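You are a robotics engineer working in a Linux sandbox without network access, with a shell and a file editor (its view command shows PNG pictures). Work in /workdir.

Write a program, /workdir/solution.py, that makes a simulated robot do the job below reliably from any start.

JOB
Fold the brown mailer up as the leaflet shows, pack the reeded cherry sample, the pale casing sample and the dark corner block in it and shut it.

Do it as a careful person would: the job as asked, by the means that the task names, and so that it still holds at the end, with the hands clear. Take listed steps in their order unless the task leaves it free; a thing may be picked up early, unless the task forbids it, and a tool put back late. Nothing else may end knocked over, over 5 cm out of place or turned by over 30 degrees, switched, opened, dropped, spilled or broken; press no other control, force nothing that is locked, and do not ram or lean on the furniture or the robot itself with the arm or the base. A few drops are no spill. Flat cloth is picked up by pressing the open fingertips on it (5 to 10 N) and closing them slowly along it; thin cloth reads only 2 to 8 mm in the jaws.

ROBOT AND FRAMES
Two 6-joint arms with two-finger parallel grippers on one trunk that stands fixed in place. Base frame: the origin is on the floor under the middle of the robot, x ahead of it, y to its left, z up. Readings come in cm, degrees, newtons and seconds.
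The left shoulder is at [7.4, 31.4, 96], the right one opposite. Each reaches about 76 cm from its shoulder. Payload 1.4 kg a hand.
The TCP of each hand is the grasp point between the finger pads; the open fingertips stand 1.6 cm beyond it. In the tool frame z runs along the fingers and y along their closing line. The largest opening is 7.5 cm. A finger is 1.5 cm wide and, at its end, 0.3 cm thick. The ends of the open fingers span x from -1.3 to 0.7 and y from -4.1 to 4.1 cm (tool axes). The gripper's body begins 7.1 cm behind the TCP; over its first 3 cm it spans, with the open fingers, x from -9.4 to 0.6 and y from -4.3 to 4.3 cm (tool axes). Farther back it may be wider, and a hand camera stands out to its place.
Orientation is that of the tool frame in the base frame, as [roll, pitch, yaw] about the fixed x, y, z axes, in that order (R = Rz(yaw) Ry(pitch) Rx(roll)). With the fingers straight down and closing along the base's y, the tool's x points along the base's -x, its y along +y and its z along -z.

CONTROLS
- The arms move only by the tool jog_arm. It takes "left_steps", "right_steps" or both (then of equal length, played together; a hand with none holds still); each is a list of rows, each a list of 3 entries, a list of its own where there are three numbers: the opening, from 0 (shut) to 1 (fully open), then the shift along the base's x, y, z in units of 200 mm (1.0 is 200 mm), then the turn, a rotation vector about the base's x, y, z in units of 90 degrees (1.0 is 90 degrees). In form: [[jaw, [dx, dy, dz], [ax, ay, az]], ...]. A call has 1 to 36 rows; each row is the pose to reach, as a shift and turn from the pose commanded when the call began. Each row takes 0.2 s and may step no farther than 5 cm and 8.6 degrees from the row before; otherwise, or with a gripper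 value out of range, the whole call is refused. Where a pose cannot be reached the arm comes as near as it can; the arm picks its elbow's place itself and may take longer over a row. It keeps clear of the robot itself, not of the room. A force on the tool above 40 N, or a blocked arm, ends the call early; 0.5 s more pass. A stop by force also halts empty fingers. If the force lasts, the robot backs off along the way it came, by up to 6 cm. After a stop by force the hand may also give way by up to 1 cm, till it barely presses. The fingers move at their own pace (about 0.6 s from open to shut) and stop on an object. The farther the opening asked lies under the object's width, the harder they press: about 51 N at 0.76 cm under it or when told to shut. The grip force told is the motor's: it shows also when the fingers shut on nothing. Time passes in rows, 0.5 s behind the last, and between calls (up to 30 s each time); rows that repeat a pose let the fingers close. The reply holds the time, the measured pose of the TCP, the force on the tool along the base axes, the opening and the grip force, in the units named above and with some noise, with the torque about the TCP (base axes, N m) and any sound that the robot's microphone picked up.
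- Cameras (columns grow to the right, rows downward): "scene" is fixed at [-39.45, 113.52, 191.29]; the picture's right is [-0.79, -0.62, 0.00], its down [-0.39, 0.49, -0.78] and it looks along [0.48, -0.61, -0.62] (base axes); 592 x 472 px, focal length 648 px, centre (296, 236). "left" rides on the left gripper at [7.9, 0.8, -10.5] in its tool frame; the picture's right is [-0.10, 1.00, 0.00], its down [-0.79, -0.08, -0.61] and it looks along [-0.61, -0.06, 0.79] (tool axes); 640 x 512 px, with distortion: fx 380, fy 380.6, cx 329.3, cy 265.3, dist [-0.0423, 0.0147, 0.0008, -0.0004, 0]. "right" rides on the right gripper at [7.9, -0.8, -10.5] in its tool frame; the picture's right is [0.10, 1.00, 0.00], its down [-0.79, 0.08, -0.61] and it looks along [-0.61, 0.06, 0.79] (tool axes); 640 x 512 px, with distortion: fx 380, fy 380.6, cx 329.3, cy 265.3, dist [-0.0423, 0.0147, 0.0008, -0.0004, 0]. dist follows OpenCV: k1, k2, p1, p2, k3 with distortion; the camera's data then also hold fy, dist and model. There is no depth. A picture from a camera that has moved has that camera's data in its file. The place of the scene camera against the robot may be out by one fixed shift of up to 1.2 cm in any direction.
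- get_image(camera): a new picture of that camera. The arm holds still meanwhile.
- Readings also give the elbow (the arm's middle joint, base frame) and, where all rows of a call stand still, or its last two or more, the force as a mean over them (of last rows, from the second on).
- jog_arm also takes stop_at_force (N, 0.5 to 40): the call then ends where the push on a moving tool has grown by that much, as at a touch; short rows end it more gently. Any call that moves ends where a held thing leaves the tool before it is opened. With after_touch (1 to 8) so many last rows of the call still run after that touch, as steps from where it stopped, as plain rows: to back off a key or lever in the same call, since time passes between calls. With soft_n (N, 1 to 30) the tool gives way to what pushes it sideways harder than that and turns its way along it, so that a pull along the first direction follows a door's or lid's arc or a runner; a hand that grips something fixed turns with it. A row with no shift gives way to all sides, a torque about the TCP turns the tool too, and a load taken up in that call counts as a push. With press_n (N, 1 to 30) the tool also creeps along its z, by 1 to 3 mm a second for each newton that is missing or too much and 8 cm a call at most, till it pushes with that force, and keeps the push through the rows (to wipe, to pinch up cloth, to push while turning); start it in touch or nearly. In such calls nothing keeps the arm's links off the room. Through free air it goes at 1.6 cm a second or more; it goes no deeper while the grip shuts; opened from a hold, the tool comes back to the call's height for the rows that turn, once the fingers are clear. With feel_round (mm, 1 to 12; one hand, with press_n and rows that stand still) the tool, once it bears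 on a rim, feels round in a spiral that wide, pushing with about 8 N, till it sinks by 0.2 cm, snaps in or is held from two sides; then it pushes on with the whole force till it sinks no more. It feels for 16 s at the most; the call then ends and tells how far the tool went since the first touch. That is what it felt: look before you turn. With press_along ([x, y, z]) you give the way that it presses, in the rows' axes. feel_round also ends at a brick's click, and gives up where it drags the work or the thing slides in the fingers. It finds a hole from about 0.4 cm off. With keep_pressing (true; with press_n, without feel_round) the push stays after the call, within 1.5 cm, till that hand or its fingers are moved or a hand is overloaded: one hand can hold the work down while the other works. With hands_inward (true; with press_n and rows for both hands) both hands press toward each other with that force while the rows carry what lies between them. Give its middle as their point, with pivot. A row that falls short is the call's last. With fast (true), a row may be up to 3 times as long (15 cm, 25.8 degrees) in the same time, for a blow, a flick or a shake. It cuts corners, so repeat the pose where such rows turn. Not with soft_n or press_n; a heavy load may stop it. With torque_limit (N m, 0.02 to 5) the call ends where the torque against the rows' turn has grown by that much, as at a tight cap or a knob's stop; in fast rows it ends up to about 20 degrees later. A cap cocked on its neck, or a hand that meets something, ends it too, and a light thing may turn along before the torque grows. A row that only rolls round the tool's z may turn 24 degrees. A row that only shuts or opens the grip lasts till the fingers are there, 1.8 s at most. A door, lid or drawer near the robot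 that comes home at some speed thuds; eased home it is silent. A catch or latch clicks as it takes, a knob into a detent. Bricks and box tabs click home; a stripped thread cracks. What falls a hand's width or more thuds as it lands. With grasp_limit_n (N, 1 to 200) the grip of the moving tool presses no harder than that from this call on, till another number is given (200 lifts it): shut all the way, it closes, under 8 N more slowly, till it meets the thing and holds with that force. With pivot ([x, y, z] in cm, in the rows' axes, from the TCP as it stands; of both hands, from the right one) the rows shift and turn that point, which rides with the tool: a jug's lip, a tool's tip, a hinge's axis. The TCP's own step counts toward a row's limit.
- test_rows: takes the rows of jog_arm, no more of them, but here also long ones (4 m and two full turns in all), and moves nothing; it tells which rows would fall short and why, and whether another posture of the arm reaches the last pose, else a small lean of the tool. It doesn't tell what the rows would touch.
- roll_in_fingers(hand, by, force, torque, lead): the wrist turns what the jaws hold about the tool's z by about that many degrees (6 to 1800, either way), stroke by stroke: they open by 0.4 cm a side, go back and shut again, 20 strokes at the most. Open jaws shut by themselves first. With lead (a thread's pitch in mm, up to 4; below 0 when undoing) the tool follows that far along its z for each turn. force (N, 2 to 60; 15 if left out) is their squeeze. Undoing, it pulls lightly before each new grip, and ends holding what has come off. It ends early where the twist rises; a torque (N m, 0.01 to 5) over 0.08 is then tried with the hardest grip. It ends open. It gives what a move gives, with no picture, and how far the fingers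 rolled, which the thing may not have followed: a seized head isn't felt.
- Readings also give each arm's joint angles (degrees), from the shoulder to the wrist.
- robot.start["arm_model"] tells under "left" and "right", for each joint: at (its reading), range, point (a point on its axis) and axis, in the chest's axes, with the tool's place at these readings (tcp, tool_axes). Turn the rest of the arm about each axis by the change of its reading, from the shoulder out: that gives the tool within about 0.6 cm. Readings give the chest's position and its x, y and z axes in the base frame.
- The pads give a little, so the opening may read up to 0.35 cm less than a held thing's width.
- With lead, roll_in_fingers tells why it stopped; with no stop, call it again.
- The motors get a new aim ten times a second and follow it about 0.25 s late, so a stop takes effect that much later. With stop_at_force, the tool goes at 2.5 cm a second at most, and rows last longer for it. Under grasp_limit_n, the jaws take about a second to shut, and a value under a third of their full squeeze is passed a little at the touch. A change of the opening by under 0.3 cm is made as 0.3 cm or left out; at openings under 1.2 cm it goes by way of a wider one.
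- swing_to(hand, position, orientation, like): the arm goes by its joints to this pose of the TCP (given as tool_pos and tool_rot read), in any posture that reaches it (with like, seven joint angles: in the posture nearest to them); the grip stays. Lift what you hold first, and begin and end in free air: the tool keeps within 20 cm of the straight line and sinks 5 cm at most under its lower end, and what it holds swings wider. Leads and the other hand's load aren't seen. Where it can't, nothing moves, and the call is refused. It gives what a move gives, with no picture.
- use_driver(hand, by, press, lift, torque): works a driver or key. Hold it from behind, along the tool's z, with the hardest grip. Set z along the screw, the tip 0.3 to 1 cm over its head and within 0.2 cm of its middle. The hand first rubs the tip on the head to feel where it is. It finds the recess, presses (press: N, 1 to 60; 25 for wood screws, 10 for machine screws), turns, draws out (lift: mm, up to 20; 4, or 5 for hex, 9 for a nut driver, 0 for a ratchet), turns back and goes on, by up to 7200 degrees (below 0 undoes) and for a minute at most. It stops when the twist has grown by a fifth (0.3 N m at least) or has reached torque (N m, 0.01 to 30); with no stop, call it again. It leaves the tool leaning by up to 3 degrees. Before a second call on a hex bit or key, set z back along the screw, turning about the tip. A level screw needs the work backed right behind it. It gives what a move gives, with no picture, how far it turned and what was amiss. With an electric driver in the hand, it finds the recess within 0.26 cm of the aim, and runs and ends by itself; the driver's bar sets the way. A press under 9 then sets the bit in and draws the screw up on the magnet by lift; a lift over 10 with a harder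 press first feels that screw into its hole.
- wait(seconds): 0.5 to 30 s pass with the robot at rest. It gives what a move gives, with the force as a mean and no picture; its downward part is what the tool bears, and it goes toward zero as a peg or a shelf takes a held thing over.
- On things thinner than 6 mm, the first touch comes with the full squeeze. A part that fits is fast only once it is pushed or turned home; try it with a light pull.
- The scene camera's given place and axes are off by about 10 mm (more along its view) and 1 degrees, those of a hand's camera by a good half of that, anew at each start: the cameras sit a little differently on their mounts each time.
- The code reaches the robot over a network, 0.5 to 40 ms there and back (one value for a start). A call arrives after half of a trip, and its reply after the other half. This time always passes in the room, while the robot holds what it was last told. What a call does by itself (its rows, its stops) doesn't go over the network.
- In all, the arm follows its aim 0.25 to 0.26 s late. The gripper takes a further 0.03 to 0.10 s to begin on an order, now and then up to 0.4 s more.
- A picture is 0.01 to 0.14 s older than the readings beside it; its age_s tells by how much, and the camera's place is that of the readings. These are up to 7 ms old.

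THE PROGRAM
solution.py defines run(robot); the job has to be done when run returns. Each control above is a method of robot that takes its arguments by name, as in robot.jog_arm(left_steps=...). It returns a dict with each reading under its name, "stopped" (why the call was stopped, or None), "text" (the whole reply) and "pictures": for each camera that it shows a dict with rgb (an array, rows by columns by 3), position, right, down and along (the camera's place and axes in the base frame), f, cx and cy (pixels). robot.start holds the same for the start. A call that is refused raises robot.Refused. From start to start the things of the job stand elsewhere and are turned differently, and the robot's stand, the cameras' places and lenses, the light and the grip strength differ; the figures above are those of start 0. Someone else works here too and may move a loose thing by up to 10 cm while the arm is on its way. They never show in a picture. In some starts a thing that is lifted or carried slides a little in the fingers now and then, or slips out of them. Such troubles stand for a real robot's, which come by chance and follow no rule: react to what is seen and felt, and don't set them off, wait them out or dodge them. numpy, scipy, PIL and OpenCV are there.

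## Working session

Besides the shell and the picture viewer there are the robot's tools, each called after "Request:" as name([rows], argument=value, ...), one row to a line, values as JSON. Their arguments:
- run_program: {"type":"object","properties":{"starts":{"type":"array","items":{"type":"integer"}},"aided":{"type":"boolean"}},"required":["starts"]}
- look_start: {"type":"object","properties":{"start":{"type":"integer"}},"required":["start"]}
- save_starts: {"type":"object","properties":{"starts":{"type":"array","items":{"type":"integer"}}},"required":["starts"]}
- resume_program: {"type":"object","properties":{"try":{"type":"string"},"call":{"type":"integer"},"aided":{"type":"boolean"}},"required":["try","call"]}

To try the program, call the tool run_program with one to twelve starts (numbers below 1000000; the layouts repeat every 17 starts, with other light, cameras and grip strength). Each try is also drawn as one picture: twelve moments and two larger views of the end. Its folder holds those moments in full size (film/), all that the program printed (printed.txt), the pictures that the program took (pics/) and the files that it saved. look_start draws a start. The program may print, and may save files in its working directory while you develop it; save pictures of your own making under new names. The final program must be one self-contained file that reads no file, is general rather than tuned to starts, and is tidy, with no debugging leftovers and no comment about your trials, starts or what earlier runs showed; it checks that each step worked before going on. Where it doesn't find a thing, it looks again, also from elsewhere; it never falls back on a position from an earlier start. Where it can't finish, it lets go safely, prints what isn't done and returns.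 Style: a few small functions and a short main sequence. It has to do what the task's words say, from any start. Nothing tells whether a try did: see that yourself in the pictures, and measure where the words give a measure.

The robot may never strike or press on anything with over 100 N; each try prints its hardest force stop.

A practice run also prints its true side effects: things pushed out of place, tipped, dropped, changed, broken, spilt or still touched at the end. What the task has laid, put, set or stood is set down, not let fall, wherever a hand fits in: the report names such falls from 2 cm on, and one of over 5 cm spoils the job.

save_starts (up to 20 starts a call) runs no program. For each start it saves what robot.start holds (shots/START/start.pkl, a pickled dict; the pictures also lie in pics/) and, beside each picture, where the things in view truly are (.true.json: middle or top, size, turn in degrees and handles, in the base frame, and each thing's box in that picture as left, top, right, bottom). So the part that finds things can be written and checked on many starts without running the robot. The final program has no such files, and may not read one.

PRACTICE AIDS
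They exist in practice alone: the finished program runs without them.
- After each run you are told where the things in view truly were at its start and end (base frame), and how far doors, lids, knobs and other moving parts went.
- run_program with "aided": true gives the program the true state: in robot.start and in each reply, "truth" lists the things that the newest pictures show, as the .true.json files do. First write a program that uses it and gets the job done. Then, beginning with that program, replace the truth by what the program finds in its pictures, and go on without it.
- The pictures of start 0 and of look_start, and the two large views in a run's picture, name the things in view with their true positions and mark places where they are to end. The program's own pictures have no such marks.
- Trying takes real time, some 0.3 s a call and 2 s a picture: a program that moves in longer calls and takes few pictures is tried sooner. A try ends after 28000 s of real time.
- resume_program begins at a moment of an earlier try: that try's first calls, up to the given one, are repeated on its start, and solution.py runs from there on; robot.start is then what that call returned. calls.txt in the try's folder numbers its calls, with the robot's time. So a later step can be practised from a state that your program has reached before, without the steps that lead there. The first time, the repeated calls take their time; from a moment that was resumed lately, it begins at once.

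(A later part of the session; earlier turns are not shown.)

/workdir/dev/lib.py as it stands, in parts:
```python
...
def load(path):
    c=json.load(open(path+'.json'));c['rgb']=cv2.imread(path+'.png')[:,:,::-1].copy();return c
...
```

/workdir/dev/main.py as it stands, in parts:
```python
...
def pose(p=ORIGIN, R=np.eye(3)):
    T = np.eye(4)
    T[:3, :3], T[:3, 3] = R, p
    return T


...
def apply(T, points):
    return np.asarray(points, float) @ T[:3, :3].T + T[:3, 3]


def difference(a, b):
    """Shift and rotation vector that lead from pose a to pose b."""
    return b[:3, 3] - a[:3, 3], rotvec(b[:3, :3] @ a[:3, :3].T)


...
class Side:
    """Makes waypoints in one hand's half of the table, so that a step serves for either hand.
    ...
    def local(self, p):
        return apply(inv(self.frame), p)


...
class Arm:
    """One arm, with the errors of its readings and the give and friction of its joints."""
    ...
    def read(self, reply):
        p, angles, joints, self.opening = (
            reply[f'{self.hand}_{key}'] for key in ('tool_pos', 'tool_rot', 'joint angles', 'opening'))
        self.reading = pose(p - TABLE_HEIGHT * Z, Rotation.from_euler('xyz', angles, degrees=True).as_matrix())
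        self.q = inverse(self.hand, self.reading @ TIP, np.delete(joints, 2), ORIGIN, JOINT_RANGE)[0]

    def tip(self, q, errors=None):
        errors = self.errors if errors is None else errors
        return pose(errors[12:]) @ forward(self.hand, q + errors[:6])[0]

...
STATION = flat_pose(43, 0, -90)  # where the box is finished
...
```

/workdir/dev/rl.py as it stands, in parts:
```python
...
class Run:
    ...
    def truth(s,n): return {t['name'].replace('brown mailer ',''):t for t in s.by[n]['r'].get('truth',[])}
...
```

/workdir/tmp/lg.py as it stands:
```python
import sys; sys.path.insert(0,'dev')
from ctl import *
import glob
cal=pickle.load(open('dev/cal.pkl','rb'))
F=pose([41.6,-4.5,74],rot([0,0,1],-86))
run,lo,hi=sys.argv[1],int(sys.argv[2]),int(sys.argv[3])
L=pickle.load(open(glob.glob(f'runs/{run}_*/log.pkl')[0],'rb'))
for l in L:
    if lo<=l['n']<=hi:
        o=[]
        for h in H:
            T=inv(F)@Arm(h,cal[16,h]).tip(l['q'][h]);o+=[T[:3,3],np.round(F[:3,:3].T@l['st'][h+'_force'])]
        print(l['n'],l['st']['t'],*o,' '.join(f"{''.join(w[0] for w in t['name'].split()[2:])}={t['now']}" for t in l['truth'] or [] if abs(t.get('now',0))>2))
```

Request:
run_program(starts=[10,0,5,7], aided=true)

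```text
start 10: the program ran to its end; ended at 520 s after 287 calls; force stops 1, the hardest at 40 N; side effects: sample box front is still touched; sample box right side is still touched; picture: runs/091_start10/film.png
truly, at the start (base frame, cm): brown mailer middle [50.1, -8.3, 74.1], turned 170.0 degrees; reeded cherry sample middle [43.5, 29.8, 74.9], turned -92.0 degrees; brown mailer inside top [50.0, -8.7, 74.3], turned 170.0 degrees; pale casing sample middle [56.3, 30.6, 74.9], turned 62.0 degrees; dark corner block middle [63.2, -39.9, 74.9], turned -116.0 degrees; brown mailer right back ear middle [36.8, -14.9, 74.1], turned to 0.0 degrees (shut 90.0, open 0.0); brown mailer right wall top middle [33.8, -5.6, 74.1], turned to -0.0 degrees (shut 90.0, open 0.0); brown mailer right inner wall middle [30.5, -5.1, 74.1], turned to -0.0 degrees (shut 90.0, open 0.0); brown mailer right outer wall middle [37.3, -6.2, 74.1], turned to -0.0 degrees (shut 90.0, open 0.0); brown mailer right front ear middle [39.7, 2.2, 74.1], turned to -0.0 degrees (shut 90.0, open 0.0); brown mailer right lid wing middle [36.3, -23.8, 74.1], turned to 0.0 degrees (shut 90.0, open 0.0); brown mailer back wall middle [48.6, -17.0, 74.1], turned to -0.0 degrees (shut 90.0, open 0.0); brown mailer lid middle [47.2, -25.6, 74.1], turned to -0.0 degrees (shut 90.0, open 0.0); brown mailer front wall middle [51.6, 0.3, 74.1], turned to 0.0 degrees (shut 90.0, open 0.0); brown mailer tuck flap middle [45.9, -33.7, 74.1], turned to -0.0 degrees (shut 90.0, open 0.0); brown mailer left back ear middle [60.5, -18.9, 74.1], turned to 0.0 degrees (shut 90.0, open 0.0)
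truly, at the end (base frame, cm): brown mailer middle [43.4, 0.0, 74.1], turned -89.0 degrees; brown mailer inside top [43.8, 0.0, 74.3], turned -89.0 degrees; dark corner block middle [63.2, -39.9, 74.9], turned -116.0 degrees; brown mailer right inner wall middle [43.6, -9.2, 77.6], turned to 109.1 degrees (shut 90.0, open 0.0); brown mailer right outer wall middle [43.6, -9.9, 77.3], turned to 89.9 degrees (shut 90.0, open 0.0); brown mailer right front ear middle [40.4, -9.6, 77.2], turned to 89.5 degrees (shut 90.0, open 0.0); brown mailer right wall top middle [43.6, -9.6, 80.6], turned to 69.6 degrees (shut 90.0, open 0.0); brown mailer right back ear middle [46.9, -9.5, 77.3], turned to 89.5 degrees (shut 90.0, open 0.0); brown mailer front wall middle [37.7, -0.1, 77.3], turned to 90.0 degrees (shut 90.0, open 0.0); brown mailer left outer wall middle [43.1, 13.0, 74.2], turned to 0.7 degrees (shut 90.0, open 0.0); brown mailer back wall middle [49.2, 0.1, 77.3], turned to 86.3 degrees (shut 90.0, open 0.0); brown mailer right lid wing middle [49.9, -11.0, 86.0], turned to 1.3 degrees (shut 90.0, open 0.0); brown mailer left back ear middle [50.5, 11.6, 77.1], turned to -36.0 degrees (shut 90.0, open 0.0); brown mailer left lid wing middle [49.5, 11.1, 86.0], turned to 0.1 degrees (shut 90.0, open 0.0); brown mailer lid middle [49.7, 0.1, 85.9], turned to 1.0 degrees (shut 90.0, open 0.0); brown mailer tuck flap middle [50.1, 0.1, 94.2], turned to -0.7 degrees (shut 90.0, open 0.0)
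truly, parts that move: brown mailer right back ear turns from 90 (shut) to 0 (open) degrees: 0 at the start, -78.3 to 141.2 on the way, 89.5 at the end; brown mailer right wall top turns from 90 (shut) to 0 (open) degrees: -0 at the start, -0.1 to 147.7 on the way, 69.6 at the end; brown mailer right inner wall turns from 90 (shut) to 0 (open) degrees: -0 at the start, -0 to 110.6 on the way, 109.1 at the end; brown mailer right outer wall turns from 90 (shut) to 0 (open) degrees: -0 at the start, -0.1 to 90.4 on the way, 89.9 at the end; brown mailer right front ear turns from 90 (shut) to 0 (open) degrees: -0 at the start, -0.1 to 143.8 on the way, 89.5 at the end; brown mailer right lid wing turns from 90 (shut) to 0 (open) degrees: 0 at the start, 0 to 7.3 on the way, 1.3 at the end; brown mailer back wall turns from 90 (shut) to 0 (open) degrees: -0 at the start, -0.1 to 161.2 on the way, 86.3 at the end; brown mailer lid turns from 90 (shut) to 0 (open) degrees: -0 at the start, -0.2 to 4.2 on the way, 1 at the end
survey 28; make_room 137; fold_back_wall 192; fold_front_wall 201; FAIL 287 Trouble('the right inner wall did not lock')
real 758 sim 520

start 0: the program ran to its end; ended at 477 s after 261 calls; force stops 0; side effects: sample box front is still touched; sample box right side is still touched; picture: runs/091_start0/film.png
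truly, at the start (base frame, cm): brown mailer middle [46.9, 10.9, 74.1], turned 51.0 degrees; reeded cherry sample middle [43.7, 41.3, 74.9], turned 103.0 degrees; brown mailer inside top [46.5, 11.2, 74.3], turned 51.0 degrees; pale casing sample middle [63.0, 39.2, 74.9], turned 153.0 degrees; dark corner block middle [49.8, -39.2, 74.9], turned 45.0 degrees; brown mailer left inner wall middle [34.4, -4.6, 74.1], turned to 0.0 degrees (shut 90.0, open 0.0); brown mailer left wall top middle [36.5, -1.9, 74.1], turned to 0.0 degrees (shut 90.0, open 0.0); brown mailer left outer wall middle [38.7, 0.8, 74.1], turned to -0.0 degrees (shut 90.0, open 0.0); brown mailer left back ear middle [32.6, 7.0, 74.1], turned to 0.0 degrees (shut 90.0, open 0.0); brown mailer left lid wing middle [26.3, 13.3, 74.1], turned to 0.0 degrees (shut 90.0, open 0.0); brown mailer left front ear middle [46.1, -3.8, 74.1], turned to -0.0 degrees (shut 90.0, open 0.0); brown mailer back wall middle [40.0, 16.5, 74.1], turned to -0.0 degrees (shut 90.0, open 0.0); brown mailer lid middle [33.3, 21.9, 74.1], turned to -0.0 degrees (shut 90.0, open 0.0); brown mailer front wall middle [53.7, 5.4, 74.1], turned to 0.0 degrees (shut 90.0, open 0.0); brown mailer tuck flap middle [26.8, 27.0, 74.1], turned to -0.0 degrees (shut 90.0, open 0.0); brown mailer right lid wing middle [40.1, 30.5, 74.1], turned to 0.0 degrees (shut 90.0, open 0.0)
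truly, at the end (base frame, cm): brown mailer middle [43.5, -0.4, 74.1], turned -89.0 degrees; reeded cherry sample middle [45.7, 46.1, 74.9], turned 101.0 degrees; brown mailer inside top [43.9, -0.4, 74.3], turned -89.0 degrees; pale casing sample middle [45.5, 54.0, 74.9], turned 100.0 degrees; dark corner block middle [46.2, -45.3, 74.9], turned 80.0 degrees; brown mailer right inner wall middle [43.6, -9.4, 77.6], turned to 107.0 degrees (shut 90.0, open 0.0); brown mailer right outer wall middle [43.6, -10.2, 77.3], turned to 89.7 degrees (shut 90.0, open 0.0); brown mailer right front ear middle [40.5, -9.9, 77.2], turned to 89.5 degrees (shut 90.0, open 0.0); brown mailer right wall top middle [43.6, -9.9, 80.6], turned to 69.8 degrees (shut 90.0, open 0.0); brown mailer right back ear middle [47.1, -9.8, 77.4], turned to 89.5 degrees (shut 90.0, open 0.0); brown mailer left front ear middle [37.6, 11.5, 77.2], turned to 0.3 degrees (shut 90.0, open 0.0); brown mailer front wall middle [37.8, -0.5, 77.3], turned to 89.4 degrees (shut 90.0, open 0.0); brown mailer left outer wall middle [43.2, 12.6, 74.2], turned to 0.7 degrees (shut 90.0, open 0.0); brown mailer back wall middle [49.5, -0.3, 77.3], turned to 83.7 degrees (shut 90.0, open 0.0); brown mailer right lid wing middle [50.5, -11.3, 85.9], turned to 1.4 degrees (shut 90.0, open 0.0); brown mailer left wall top middle [43.2, 16.1, 74.2], turned to 1.2 degrees (shut 90.0, open 0.0)
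truly, parts that move: brown mailer left inner wall turns from 90 (shut) to 0 (open) degrees: 0 at the start, 0 to 0.8 on the way, 0.8 at the end; brown mailer left wall top turns from 90 (shut) to 0 (open) degrees: 0 at the start, 0 to 4.7 on the way, 1.2 at the end; brown mailer left outer wall turns from 90 (shut) to 0 (open) degrees: -0 at the start, -0.4 to 2.7 on the way, 0.7 at the end; brown mailer left back ear turns from 90 (shut) to 0 (open) degrees: 0 at the start, -77.8 to 0.1 on the way, -35.8 at the end; brown mailer left lid wing turns from 90 (shut) to 0 (open) degrees: 0 at the start, 0 to 0.2 on the way, 0.2 at the end; brown mailer left front ear turns from 90 (shut) to 0 (open) degrees: -0 at the start, -0.1 to 0.4 on the way, 0.3 at the end; brown mailer back wall turns from 90 (shut) to 0 (open) degrees: -0 at the start, -0 to 161.1 on the way, 83.7 at the end; brown mailer lid turns from 90 (shut) to 0 (open) degrees: -0 at the start, -0.1 to 4.6 on the way, 0.8 at the end
survey 32; make_room 122; fold_back_wall 171; fold_front_wall 181; FAIL 261 Trouble('the right inner wall did not lock')
real 704 sim 477

start 5: the program ran to its end; ended at 928 s after 517 calls; force stops 0; side effects: none; picture: runs/091_start5/film.png
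truly, at the start (base frame, cm): brown mailer middle [54.5, -15.2, 74.1], turned 93.0 degrees; reeded cherry sample middle [40.3, 6.7, 74.9], turned -103.0 degrees; brown mailer inside top [54.1, -15.2, 74.3], turned 93.0 degrees; pale casing sample middle [60.2, 31.0, 74.9], turned -46.0 degrees; dark corner block middle [49.0, -43.4, 74.9], turned 59.0 degrees; brown mailer lid middle [37.1, -16.2, 74.1], turned to -0.0 degrees (shut 90.0, open 0.0); brown mailer tuck flap middle [28.8, -16.7, 74.1], turned to -0.0 degrees (shut 90.0, open 0.0); brown mailer left lid wing middle [37.7, -27.2, 74.1], turned to 0.0 degrees (shut 90.0, open 0.0); brown mailer back wall middle [45.7, -15.7, 74.1], turned to -0.0 degrees (shut 90.0, open 0.0); brown mailer left back ear middle [46.5, -27.7, 74.1], turned to 0.0 degrees (shut 90.0, open 0.0); brown mailer right lid wing middle [36.4, -5.2, 74.1], turned to 0.0 degrees (shut 90.0, open 0.0); brown mailer right back ear middle [45.2, -3.7, 74.1], turned to 0.0 degrees (shut 90.0, open 0.0); brown mailer left outer wall middle [55.3, -28.2, 74.1], turned to -0.0 degrees (shut 90.0, open 0.0); brown mailer left wall top middle [55.4, -31.7, 74.1], turned to 0.0 degrees (shut 90.0, open 0.0); brown mailer left inner wall middle [55.6, -35.1, 74.1], turned to 0.0 degrees (shut 90.0, open 0.0); brown mailer right outer wall middle [53.8, -2.2, 74.1], turned to -0.0 degrees (shut 90.0, open 0.0)
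truly, at the end (base frame, cm): brown mailer middle [42.4, 1.1, 74.1], turned -85.0 degrees; reeded cherry sample middle [41.9, 6.7, 75.2], turned -88.0 degrees; brown mailer inside top [42.8, 1.1, 74.3], turned -85.0 degrees; pale casing sample middle [42.9, -4.9, 75.2], turned -81.0 degrees; dark corner block middle [42.1, 0.8, 75.2], turned 94.0 degrees; brown mailer left wall top middle [41.6, 10.6, 80.5], turned to 83.5 degrees (shut 90.0, open 0.0); brown mailer left outer wall middle [41.5, 10.9, 77.3], turned to 89.6 degrees (shut 90.0, open 0.0); brown mailer left inner wall middle [41.6, 10.2, 77.4], turned to 95.8 degrees (shut 90.0, open 0.0); brown mailer left lid wing middle [41.8, 9.8, 77.9], turned to 89.5 degrees (shut 90.0, open 0.0); brown mailer right wall top middle [43.3, -8.4, 80.5], turned to 86.6 degrees (shut 90.0, open 0.0); brown mailer right outer wall middle [43.3, -8.7, 77.3], turned to 89.6 degrees (shut 90.0, open 0.0); brown mailer right inner wall middle [43.3, -8.0, 77.4], turned to 92.7 degrees (shut 90.0, open 0.0); brown mailer right lid wing middle [43.3, -7.5, 77.9], turned to 90.9 degrees (shut 90.0, open 0.0); brown mailer right back ear middle [46.4, -8.1, 77.1], turned to 89.5 degrees (shut 90.0, open 0.0); brown mailer lid middle [42.5, 1.1, 80.2], turned to 91.5 degrees (shut 90.0, open 0.0); brown mailer front wall middle [36.8, 0.6, 77.3], turned to 89.4 degrees (shut 90.0, open 0.0)
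truly, parts that move: brown mailer lid turns from 90 (shut) to 0 (open) degrees: -0 at the start, -6.5 to 91.5 on the way, 91.5 at the end; brown mailer tuck flap turns from 90 (shut) to 0 (open) degrees: -0 at the start, -0.1 to 116.1 on the way, 88.1 at the end; brown mailer left lid wing turns from 90 (shut) to 0 (open) degrees: 0 at the start, 0 to 153.5 on the way, 89.5 at the end; brown mailer back wall turns from 90 (shut) to 0 (open) degrees: -0 at the start, -0 to 161.1 on the way, 90.9 at the end; brown mailer left back ear turns from 90 (shut) to 0 (open) degrees: 0 at the start, -78.5 to 136.2 on the way, 89.5 at the end; brown mailer right lid wing turns from 90 (shut) to 0 (open) degrees: 0 at the start, -0.3 to 155.5 on the way, 90.9 at the end; brown mailer right back ear turns from 90 (shut) to 0 (open) degrees: 0 at the start, -78.5 to 133 on the way, 89.5 at the end; brown mailer left outer wall turns from 90 (shut) to 0 (open) degrees: -0 at the start, -0.6 to 90.4 on the way, 89.6 at the end
survey 28; make_room 113; fold_back_wall 181; fold_front_wall 190; fold_right_side 265; fold_left_side 325; pack_samples 407; fold_wings 449; close_box 517; real 1345 sim 928

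start 7: the program ran to its end; ended at 492 s after 286 calls; force stops 1, the hardest at 43 N; side effects: sample box front is still touched; sample box right side is still touched; sample box right inner is still touched; picture: runs/091_start7/film.png
truly, at the start (base frame, cm): brown mailer middle [33.4, -26.9, 74.1], turned 76.0 degrees; reeded cherry sample middle [41.4, 9.1, 74.9], turned 55.0 degrees; brown mailer inside top [33.0, -26.8, 74.3], turned 76.0 degrees; pale casing sample middle [40.8, 23.7, 74.9], turned -86.0 degrees; dark corner block middle [49.0, -46.8, 74.9], turned -77.0 degrees; brown mailer left outer wall middle [30.3, -39.5, 74.1], turned to -0.0 degrees (shut 90.0, open 0.0); brown mailer back wall middle [24.9, -24.8, 74.1], turned to -0.0 degrees (shut 90.0, open 0.0); brown mailer left back ear middle [22.1, -36.5, 74.1], turned to 0.0 degrees (shut 90.0, open 0.0); brown mailer left wall top middle [29.4, -42.9, 74.1], turned to 0.0 degrees (shut 90.0, open 0.0); brown mailer front wall middle [41.9, -29.0, 74.1], turned to 0.0 degrees (shut 90.0, open 0.0); brown mailer left front ear middle [38.9, -40.6, 74.1], turned to -0.0 degrees (shut 90.0, open 0.0); brown mailer left inner wall middle [28.6, -46.2, 74.1], turned to 0.0 degrees (shut 90.0, open 0.0); brown mailer right inner wall middle [38.2, -7.6, 74.1], turned to 0.0 degrees (shut 90.0, open 0.0); brown mailer right back ear middle [27.9, -13.2, 74.1], turned to 0.0 degrees (shut 90.0, open 0.0); brown mailer right lid wing middle [19.1, -12.0, 74.1], turned to 0.0 degrees (shut 90.0, open 0.0); brown mailer lid middle [16.5, -22.7, 74.1], turned to -0.0 degrees (shut 90.0, open 0.0)
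truly, at the end (base frame, cm): brown mailer middle [44.3, 0.9, 74.2], turned -87.0 degrees; reeded cherry sample middle [58.3, 33.4, 74.9], turned 93.0 degrees; brown mailer inside top [44.7, 1.0, 74.3], turned -87.0 degrees; pale casing sample middle [56.8, 41.5, 74.9], turned -79.0 degrees; dark corner block middle [50.2, -49.9, 74.9], turned -100.0 degrees; brown mailer right inner wall middle [44.7, -5.7, 80.2], turned to 70.3 degrees (shut 90.0, open 0.0); brown mailer right wall top middle [44.9, -8.9, 80.7], turned to 36.7 degrees (shut 90.0, open 0.0); brown mailer right outer wall middle [44.9, -9.0, 77.3], turned to 88.2 degrees (shut 90.0, open 0.0); brown mailer right front ear middle [41.6, -8.3, 77.2], turned to 99.7 degrees (shut 90.0, open 0.0); brown mailer front wall middle [38.6, 0.6, 77.3], turned to 88.7 degrees (shut 90.0, open 0.0); brown mailer right back ear middle [49.0, -6.7, 77.5], turned to 128.7 degrees (shut 90.0, open 0.0); brown mailer left outer wall middle [43.6, 13.9, 74.2], turned to 0.7 degrees (shut 90.0, open 0.0); brown mailer right lid wing middle [52.5, -9.7, 85.8], turned to 0.1 degrees (shut 90.0, open 0.0); brown mailer back wall middle [50.5, 1.3, 77.3], turned to 80.3 degrees (shut 90.0, open 0.0); brown mailer lid middle [51.9, 1.3, 85.8], turned to 0.1 degrees (shut 90.0, open 0.0); brown mailer left back ear middle [50.4, 13.2, 77.0], turned to -13.0 degrees (shut 90.0, open 0.0)
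truly, parts that move: brown mailer left outer wall turns from 90 (shut) to 0 (open) degrees: -0 at the start, -0.4 to 4.2 on the way, 0.7 at the end; brown mailer back wall turns from 90 (shut) to 0 (open) degrees: -0 at the start, -0.1 to 161.2 on the way, 80.3 at the end; brown mailer left back ear turns from 90 (shut) to 0 (open) degrees: 0 at the start, -78.3 to 0.3 on the way, -13 at the end; brown mailer left wall top turns from 90 (shut) to 0 (open) degrees: 0 at the start, 0 to 5.3 on the way, 1.2 at the end; brown mailer front wall turns from 90 (shut) to 0 (open) degrees: 0 at the start, -1.3 to 93.5 on the way, 88.7 at the end; brown mailer left front ear turns from 90 (shut) to 0 (open) degrees: -0 at the start, -0.1 to 0.2 on the way, 0.2 at the end; brown mailer left inner wall turns from 90 (shut) to 0 (open) degrees: 0 at the start, 0 to 1.1 on the way, 1 at the end; brown mailer right inner wall turns from 90 (shut) to 0 (open) degrees: 0 at the start, -0.1 to 103.3 on the way, 70.3 at the end
survey 32; make_room 147; fold_back_wall 204; fold_front_wall 212; FAIL 286 Hitch('stopped in row 2 (right hand): the force on the tool passed its limit at 43 N (the readings are from after the stop); the commanded pose is now the measured one')
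real 729 sim 492
```

```bash
cd /workdir; for s in 10 0 7 5; do echo == $s; python dev/lg.py 91:$s | awk '/STEP fold_back_wall/{f=1} f' | head -32 | cut -c1-170; done
```

```text
== 10
192 STEP fold_back_wall real 464
194 l 70/82/85 40.1,2.2 0.5 | 40.5,2.7,79.8 1 t82 b=83/82 f=-0/- | lbe=-36
201 STEP fold_front_wall real 488
203 r 55/55 43.7,-0.5 -89.6 | 43.8,-0.2,74.1 -89 t0 b=81/82 | lbe=-36
214 r 63/63 43.7,-0.8 -89.9 | 43.7,-0.2,74.1 -89 t0 b=84/85 | lbe=-36 rbe=80
214 scan right back ear 80
232 r 63/63 43.2,-0.6 -90.0 | 43.5,-0.1,74.1 -89 t0 b=84/85 | lbe=-36 rbe=80
232 scan right top 88
249 r 67 43.3,-0.7 -89.4 | 43.5,-0.1,74.1 -89 t0 b=84/85 | lbe=-36 rfe=86
249 scan right front ear 82
256 r 76 43.3,-0.9 -90.4 | 43.4,-0.2,74.1 -90 t0 b=93/92 | lbe=-36 rfe=86
256 done straighten_back True [0.22, 0.0]
270 r 53/52 42.6,-0.3 -90.3 | 43.3,-0.2,74.1 -90 t0 b=85/86 | lbe=-36 rfe=86
270 scan right outer 48
287   trouble in lock_inner_wall the right inner wall did not lock
287 Traceback (most recent call last):
  drv.py", line 65, in drive
  main.py", line 1311, in fold_right_side
  main.py", line 1302, in fold_side
  drv.py", line 42, in g
  main.py", line 1291, in lock_inner_wall
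main.Trouble: the right inner wall did not lock
== 0
171 STEP fold_back_wall real 406
173 l 77/71/72/88/81 40.2,2. -0.6 | 40.4,2.3,79.8 0 t82 b=82/82 f=-1/- | lbe=-43
181 STEP fold_front_wall real 433
183 r 52/52 43.8,-0.4 -89.3 | 43.7,-0.3,74.2 -89 t0 b=81/82 | lbe=-36
204 r 58/58 42.6,1.2 -87.5 | 42.5,1.5,74.1 -87 t0 b=79/80 | lbe=-35 rbe=67
204 scan right back ear 70
217 r 55/55 43.4,-0.1 -89.4 | 43.5,0.3,74.1 -89 t0 b=84/85 | lbe=-36
217 scan right top 94
227 r 51/51 43.6,-0.1 -88.7 | 43.6,0.2,74.1 -88 t0 b=85/85 | lbe=-36
227 scan right front ear 86
233 r 52/53 43.4,-0.5 -90.0 | 43.4,0.0,74.1 -90 t0 b=92/93 | lbe=-36
233 done straighten_back True [0.24, 0.0]
245 r 40/41 42.8,-0.4 -90.5 | 43.4,-0.4,74.1 -89 t0 b=80/82 | lbe=-36
245 scan right outer 46
261   trouble in lock_inner_wall the right inner wall did not lock
261 Traceback (most recent call last):
  drv.py", line 65, in drive
  main.py", line 1311, in fold_right_side
  main.py", line 1302, in fold_side
  drv.py", line 42, in g
  main.py", line 1291, in lock_inner_wall
main.Trouble: the right inner wall did not lock
== 7
204 STEP fold_back_wall real 466
206 l 73/98/61/61 40.5,2.6 -1.3 | 40.7,3.1,79.8 0 t81 b=82/81 f=-4/- | 
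212 STEP fold_front_wall real 491
214 r 49/50 43.7,-0.4 -89.5 | 43.8,0.0,74.3 -89 t1 b=79/81 | fw=86 lbe=-13
235 r 45/44 42.1,1.5 -87.3 | 42.5,2.1,74.2 -87 t0 b=63/80 | lbe=-13 rbe=56
235 scan right back ear 74
254 r 56/57 43.1,0.2 -88.8 | 43.6,0.9,74.1 -88 t0 b=86/87 | lbe=-13
254 scan right top 92
268 r 64/63 43.5,0. -88.6 | 43.6,0.7,74.1 -88 t0 b=87/87 | lbe=-13
268 scan right front ear 84
280 r 37/43 42.9,-0.4 -88.4 | 43.5,0.3,74.1 -89 t0 b=73/73 | lbe=-13
280 scan right outer 46
286 STOPPED stopped in row 2 (right hand): the force on the tool passed its limit at 43 N (the readings are from after the stop); the commanded pose is no
286   trouble in move stopped in row 2 (right hand): the force on the tool passed its limit at 43 N (the readings are from after the stop); the commanded 
286   trouble in lock_inner_wall stopped in row 2 (right hand): the force on the tool passed its limit at 43 N (the readings are from after the stop); the
286 Traceback (most recent call last):
  drv.py", line 65, in drive
  main.py", line 1311, in fold_right_side
  main.py", line 1302, in fold_side
  drv.py", line 42, in g
  main.py", line 1283, in lock_inner_wall
  main.py", line 309, in go
  drv.py", line 42, in g
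  main.py", line 316, in move
  main.py", line 348, in play
main.Hitch: stopped in row 2 (right hand): the force on the tool passed its limit at 43 N (the readings are from after t
== 5
181 STEP fold_back_wall real 438
183 l 80/58/67/95/73 40.2,2.2 -0.5 | 40.0,2.3,79.8 0 t82 b=82/82 f=1/- | lbe=-45
190 STEP fold_front_wall real 460
192 r 52/52 43.9,-0.3 -89.1 | 43.5,-0.5,74.2 -89 t1 b=81/82 | lbe=-37
213 r 68 43.1,0.5 -88.3 | 42.5,0.6,74.1 -88 t0 b=90/89 | lbe=-37 rbe=78
213 scan right back ear 78
227 r 61/61 43.6,-0.9 -90.9 | 43.2,-0.7,74.1 -90 t0 b=89/90 | lbe=-37
227 scan right top 94
239 r 65/68 43.9,-0.9 -89.7 | 43.4,-0.7,74.1 -90 t0 b=90/90 | lbe=-37 rbe=78 rfe=83
239 scan right front ear 82
252 r 55/54 43.4,-0.4 -89.8 | 43.0,-0.7,74.1 -90 t0 b=84/84 | lbe=-37 rfe=86
252 scan right outer 48
263 HEARD click, click
263 done lock_inner_wall  [0.22, 2.04]
265 STEP fold_right_side real 696
267 l 58/58 43.2,-0.9 -89.7 | 42.7,-0.9,74.2 -90 t0 b=88/88 | rwt=85
280 l 74 43.,-1. -90.2 | 42.6,-1.1,74.3 -90 t1 b=87/88 | rwt=85
280 scan left back ear 78
293 l 63/63 42.9,-1. -90.7 | 42.7,-1.1,74.2 -90 t0 b=88/88 | rwt=86
293 scan left top 86
302 l 57/56 42.8,-0.8 -91.8 | 42.8,-1.0,74.2 -90 t0 b=88/88 | lfe=83 rwt=86
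302 scan left front ear 82
314 l 58/59 42.9,-1.2 -89.8 | 42.8,-1.2,74.2 -90 t0 b=88/88 | lwt=85 rwt=86
314 scan left outer 46
324 HEARD click, click
324 done lock_inner_wall  [1.96, 0.86]
325 STEP fold_left_side real 903
327 l 66 43.2,-1.1 -89.2 | 42.8,-1.2,74.1 -90 t0 l=-2/- | lwt=83 rwt=86
336 pick_up reeded cherry sample ('left', 25)
347 done place_in_box True [5.0, 0.0]
349 l 73 43.6,-1.4 -90.0 | 43.1,-1.3,74.1 -90 t0 l=-2/- | lwt=83 rwt=86
350 done lies_in_box True [0.0, 0.0]
```

```bash
cd /workdir; cat > dev/tl.py <<'E'
"""tl.py RUN:START hand lo hi : per call tip in side frame, miss, force and true crease angles"""
from rl import *
R=Run(sys.argv[1]);h=sys.argv[2];start=pickle.load(open('/workdir/shots/16/start.pkl','rb'));a=Arm(h,start);S=Side(h,STATION)
keys=sys.argv[5].split(',') if len(sys.argv)>5 else None
for e in R.log:
    r=e['r']
    if int(sys.argv[3])<=e['n']<=int(sys.argv[4]) and h+'_tool_pos' in r:
        G,pt,push,a.errors=e['goal'][h];a.read(r);T=a.tip(a.q);d=difference(G@pose(pt),T@pose(pt));t=R.truth(e['n']);b=t.get('brown mailer');F=S.frame[:3,:3]
        A={''.join(w[0] for w in k.split()):v['now'] for k,v in sorted(t.items()) if 'now' in v}
        print(e['n'],e['name'][:4] if e['name']!='jog_arm' else len(e['kw'].get(h+'_steps',[])),S.local(apply(T,pt)),'e',d[0]@F,'F',np.round(r[h+'_force']@F).astype(int),'o%.1f'%r[h+'_opening'],(f"{S.local(b['centre'])[:2]} {b['yaw']:.0f} t{b['tilt']}" if b else ''),' '.join(f'{k}={v:.0f}' for k,v in A.items() if (k in keys if keys else abs(v)>2)),(r.get('stopped') or '')[:30],r.get('heard') or '')
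E
python dev/tl.py 91:0 right 183 246
```

```text
184 16 [11.  10.6  2.5] e [ 0.1  0.  -0.3] F [ 1  9 -2] o0.0 [0.3 0.6] -89 t0 bw=82 fw=88 lbe=-36 rbe=-14  
185 2 [11.  10.4  2.6] e [ 0.  -0.2 -0.2] F [ 1  6 -2] o0.0 [0.3 0.6] -89 t0 bw=82 fw=88 lbe=-36 rbe=-14  
186 18 [13.1  5.6  3.7] e [1.8 2.6 1.5] F [9 2 7] o0.0 [-0.1  0.2] -89 t0 bw=95 fw=89 rbe=26  
187 2 [12.7  5.4  3.7] e [1.3 2.5 1.5] F [10  1  9] o0.0 [-0.5  0. ] -89 t0 bw=95 fw=90 rbe=27  
188 2 [12.5  5.3  3.6] e [1.1 2.3 1.5] F [11  3  9] o0.0 [-0.5  0. ] -89 t0 bw=95 fw=90 rbe=28  
189 2 [12.1  5.1  3.6] e [0.8 2.1 1.5] F [12  4  8] o0.0 [-0.7 -0.2] -88 t0 bw=95 fw=91 rbe=29  
190 2 [11.8  4.8  3.5] e [0.4 1.8 1.3] F [12  3 10] o0.0 [-1.  -0.4] -88 t0 bw=95 fw=91 rbe=29  
191 4 [7.1 0.8 1. ] e [-2.2 -1.8 -0.8] F [3 3 2] o0.0 [-2.1 -0.9] -87 t0 bw=92 fw=93 rbe=102 rfe=-3  
192 2 [ 7.  -0.1  1. ] e [-2.3 -2.6 -0.8] F [-1  3  3] o0.0 [-2.  -0.9] -87 t0 bw=90 fw=92 rbe=101 rfe=-9  
193 2 [7.5 0.3 1. ] e [-1.8 -2.3 -0.8] F [-1 -1  0] o0.0 [-1.9 -0.9] -87 t0 bw=90 fw=92 rbe=100 rfe=-8  
194 2 [8.4 1.1 1.1] e [-0.9 -1.5 -0.8] F [-1 -1  1] o0.0 [-1.8 -0.8] -87 t0 bw=88 fw=92 rbe=94  
195 2 [9.1 1.7 1. ] e [-0.2 -0.9 -0.8] F [ 0 -1  1] o0.0 [-1.6 -0.7] -87 t0 bw=84 fw=91 rbe=86  
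196 4 [8.6 3.7 1. ] e [ 1.3  0.3 -0.8] F [ 3 -1  2] o0.0 [-1.6 -0.5] -87 t0 bw=80 fw=91 rbe=85  
197 2 [8.5 3.8 1.1] e [ 1.2  0.4 -0.7] F [ 3 -1 -2] o0.0 [-1.6 -0.5] -87 t0 bw=80 fw=91 rbe=86  
198 2 [8.  3.5 1.2] e [ 0.7  0.2 -0.6] F [ 2  1 -3] o0.0 [-1.6 -0.5] -87 t0 bw=80 fw=91 rbe=96  
199 2 [7.5 3.  1.2] e [ 0.2 -0.3 -0.6] F [0 1 0] o0.0 [-1.6 -0.5] -87 t0 bw=80 fw=91 rbe=108  
200 2 [7.3 2.9 1.3] e [-0.  -0.4 -0.5] F [ 2  0 -3] o0.0 [-1.6 -0.5] -87 t0 bw=80 fw=91 rbe=110  
201 wait [7.1 2.8 1.4] e [-0.2 -0.5 -0.4] F [ 1  0 -2] o0.0 [-1.5 -0.5] -87 t0 bw=80 fw=91 rbe=114  
202 8 [12.7  3.  10.2] e [-0.1 -0.  -0. ] F [-1 -1 -3] o0.0 [-1.5 -0.5] -87 t0 bw=80 fw=91 rbe=67  
203 6 [22.7 -6.  18. ] e [-0.2 -0.  -0. ] F [-1  0 -3] o0.0 [-1.5 -0.5] -87 t0 bw=80 fw=91 lbe=-35 rbe=67  
205 9 [25.7  0.7  1.1] e [-0.  -0.1 -0.1] F [-2 -2  3] o0.0 [-1.5 -0.5] -88 t6 bw=83 fw=90 lbe=-36 low=3 lwt=3  
206 0 [25.7  0.7  1.1] e [-0.  -0.  -0.1] F [-1 -2  2] o0.0 [-0.4 -0.1] -89 t7 bw=84 fw=89 lbe=-36 low=3 lwt=4  
207 0 [25.8  0.7  1.1] e [-0.  -0.  -0.1] F [-1 -2  3] o0.0 [0.  0.2] -89 t8 bw=84 fw=89 lbe=-36 low=3 lwt=5  
208 7 [19.5  0.5  1.1] e [ 0.2 -0.  -0.1] F [ 2  2 -2] o0.0 [0.  0.2] -89 t8 bw=84 fw=89 lbe=-36 low=3 lwt=5 rbe=67 row=3  
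209 5 [18.5  0.4  2.7] e [ 0.4  0.  -0.7] F [ 2  3 -4] o0.0 [0.7 0.4] -90 t2 bw=84 fw=89 lbe=-36 low=2 rbe=67 riw=14 row=3 rwt=35  
210 6 [14.   0.1  3.7] e [ 0.3 -0.1 -0.8] F [3 3 0] o0.0 [-0.3  0.5] -89 t0 bw=84 fw=89 rbe=67 riw=7 row=3 rwt=122  
211 2 [13.6  0.1  4.3] e [-0.1 -0.1 -0.2] F [ 2  0 -2] o0.0 [-0.3  0.5] -89 t0 bw=84 fw=89 rbe=67 riw=7 row=3 rwt=121  
212 5 [11.4  0.   2.3] e [ 0.4 -0.1 -0.2] F [ 2 -1 -2] o0.0 [-0.3  0.5] -89 t0 bw=85 fw=89 rbe=99 riw=8 rwt=156  
213 2 [11.2 -0.   2.4] e [ 0.1 -0.1 -0.2] F [ 1  1 -1] o0.0 [-0.3  0.5] -89 t0 bw=85 fw=89 rbe=98 riw=7 rwt=156  
214 wait [11.1 -0.   2.4] e [ 0.1 -0.1 -0.1] F [1 1 0] o0.0 [-0.3  0.5] -89 t0 bw=85 fw=89 rbe=98 riw=7 rwt=156  
215 8 [20.5  0.7  9.9] e [-0.2  0.2 -0.1] F [ 0  3 -2] o0.0 [-0.3  0.5] -89 t0 bw=85 fw=89 rbe=67 rwt=93  
216 4 [21.6 -6.5 17.9] e [ 0.  -0.1 -0.1] F [-2 -4 -2] o0.0 [-0.3  0.5] -89 t0 bw=85 fw=89 lbe=-36  
218 9 [13.  -7.8  2.9] e [ 0.2 -0.  -0.1] F [1 1 3] o0.0 [-0.2  0.5] -89 t0 bw=85 fw=89 lbe=-36 rbe=67 rwt=93  
219 9 [10.8 -1.7  3. ] e [-0.3 -0.3 -0. ] F [ 1 -4  1] o0.0 [-0.3  0.7] -88 t0 bw=85 fw=89 rbe=67 rfe=76 rwt=93  
220 2 [10.9 -1.4  3.1] e [-0.2  0.1  0.1] F [-1  0 -1] o0.0 [-0.3  0.7] -88 t0 bw=85 fw=89 rbe=67 rfe=75 rwt=93  
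221 4 [ 9.  -1.4  2.9] e [-0.  -0.3 -0.1] F [0 0 2] o0.0 [-0.2  0.7] -88 t0 bw=85 fw=89 rbe=67 rfe=110 rwt=92  
222 4 [ 7.2 -2.2  2.8] e [ 0.1 -0.2 -0.2] F [ 4 -3  2] o0.0 [-0.2  0.7] -88 t0 bw=85 fw=89 rbe=67 rfe=144 rwt=97  
223 2 [ 7.  -2.2  2.9] e [-0.1 -0.2 -0.1] F [ 1  0 -1] o0.0 [-0.2  0.7] -88 t0 bw=85 fw=89 rbe=67 rfe=146 rwt=98  
224 wait [ 6.9 -2.2  3. ] e [-0.1 -0.2  0. ] F [ 2  1 -2] o0.0 [-0.2  0.7] -88 t0 bw=85 fw=89 rbe=67 rfe=147 rwt=98  
225 8 [12.4 -1.1  9.9] e [-0.1 -0.  -0.1] F [ 1  0 -3] o0.0 [-0.2  0.6] -88 t0 bw=85 fw=89 rbe=67 rfe=87 rwt=93  
226 5 [22.7 -6.4 17.8] e [-0.   0.  -0.2] F [-2 -2 -1] o0.0 [-0.2  0.6] -88 t0 bw=85 fw=89 lbe=-36 rfe=87  
228 15 [10.4  8.9 12.3] e [-0.   0.1 -0.2] F [ 0  8 -1] o0.0 [-0.2  0.6] -89 t0 bw=86 fw=89 lbe=-36 rbe=67  
229 6 [10.5  5.8 12.4] e [ 0.   0.2 -0.1] F [1 6 0] o0.0 [0.  0.4] -90 t0 bw=93 fw=89 l=5 rbe=67 rfe=87 rlw=5  
230 6 [10.4  7.7 12.4] e [-0.  -0.2 -0.1] F [-1 -6  0] o0.0 [0.  0.4] -90 t0 bw=93 fw=89 rbe=67  
231 6 [18.9 11.  13.9] e [-0.  -0.1 -0.1] F [-3 -8  0] o0.0 [0.  0.4] -90 t0 bw=93 fw=89 lbe=-36  
232 6 [22.7 -5.8 18. ] e [-0.1  0.1  0. ] F [1 4 1] o0.0 [0.  0.4] -90 t0 bw=93 fw=89 lbe=-36 rfe=87  
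234 9 [22.1  0.4  0.9] e [ 0.1 -0.  -0.1] F [-1 -1  3] o0.0 [0.  0.5] -90 t7 bw=93 fw=88 lbe=-36 low=3 lwt=4 rbe=67 rwt=93  
235 0 [22.   0.4  0.8] e [ 0.  -0.  -0.2] F [-1 -2  2] o0.0 [0.1 0.5] -90 t7 bw=93 fw=88 lbe=-36 low=3 lwt=4 rbe=67 rwt=93  
236 0 [22.   0.4  0.8] e [ 0.  -0.  -0.2] F [-1 -1  2] o0.0 [0.1 0.5] -90 t7 bw=93 fw=88 lbe=-36 low=3 lwt=4 rbe=67 rwt=93  
237 0 [22.   0.4  0.8] e [ 0.  -0.  -0.2] F [-1 -2  2] o0.0 [0.1 0.5] -90 t7 bw=93 fw=88 lbe=-36 low=3 lwt=4 rbe=67 rwt=93  
238 0 [22.1  0.4  0.8] e [ 0.1 -0.  -0.2] F [-1 -1  2] o0.0 [0.1 0.4] -90 t7 bw=93 fw=88 lbe=-36 low=3 lwt=4 rbe=67 rwt=93  
239 7 [15.4  0.3  0.9] e [ 0.1 -0.1 -0.1] F [1 1 1] o0.0 [0.1 0.4] -90 t6 bw=93 fw=88 lbe=-36 low=3 lwt=4 rbe=67 rfe=87 rwt=93  
240 4 [14.3  0.2  2.3] e [ 0.5 -0.2 -0.8] F [ 1  1 -5] o0.0 [0.5 0.4] -90 t0 bw=80 fw=89 rbe=72 rfe=87 row=36 rwt=92  
241 10 [10.8  0.3  4.9] e [ 0.1 -0.1  0.2] F [7 0 0] o0.0 [0.4 0.4] -89 t0 bw=81 fw=89 rbe=98 rfe=90 row=90 rwt=79  
242 wait [10.7  0.3  4.9] e [ 0.  -0.1  0.2] F [ 6  2 -2] o0.0 [0.4 0.4] -89 t0 bw=82 fw=89 rbe=97 rfe=90 row=90 rwt=79  
243 9 [21.4  0.3  9. ] e [-0.1 -0.1 -0. ] F [-1  1 -2] o0.0 [0.4 0.4] -89 t0 bw=82 fw=89 rbe=80 rfe=87 row=50 rwt=79  
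244 4 [23.  -6.6 18. ] e [ 0. -0. -0.] F [ 1  0 -2] o0.0 [0.4 0.4] -89 t0 bw=82 fw=89 lbe=-36 rfe=87  
246 9 [16.4 -0.1  4.3] e [ 0.1 -0.1 -0.1] F [ 1 -1  3] o6.0 [0.4 0.4] -89 t0 bw=82 fw=89 rbe=80 rfe=87 row=50 rwt=79  
```

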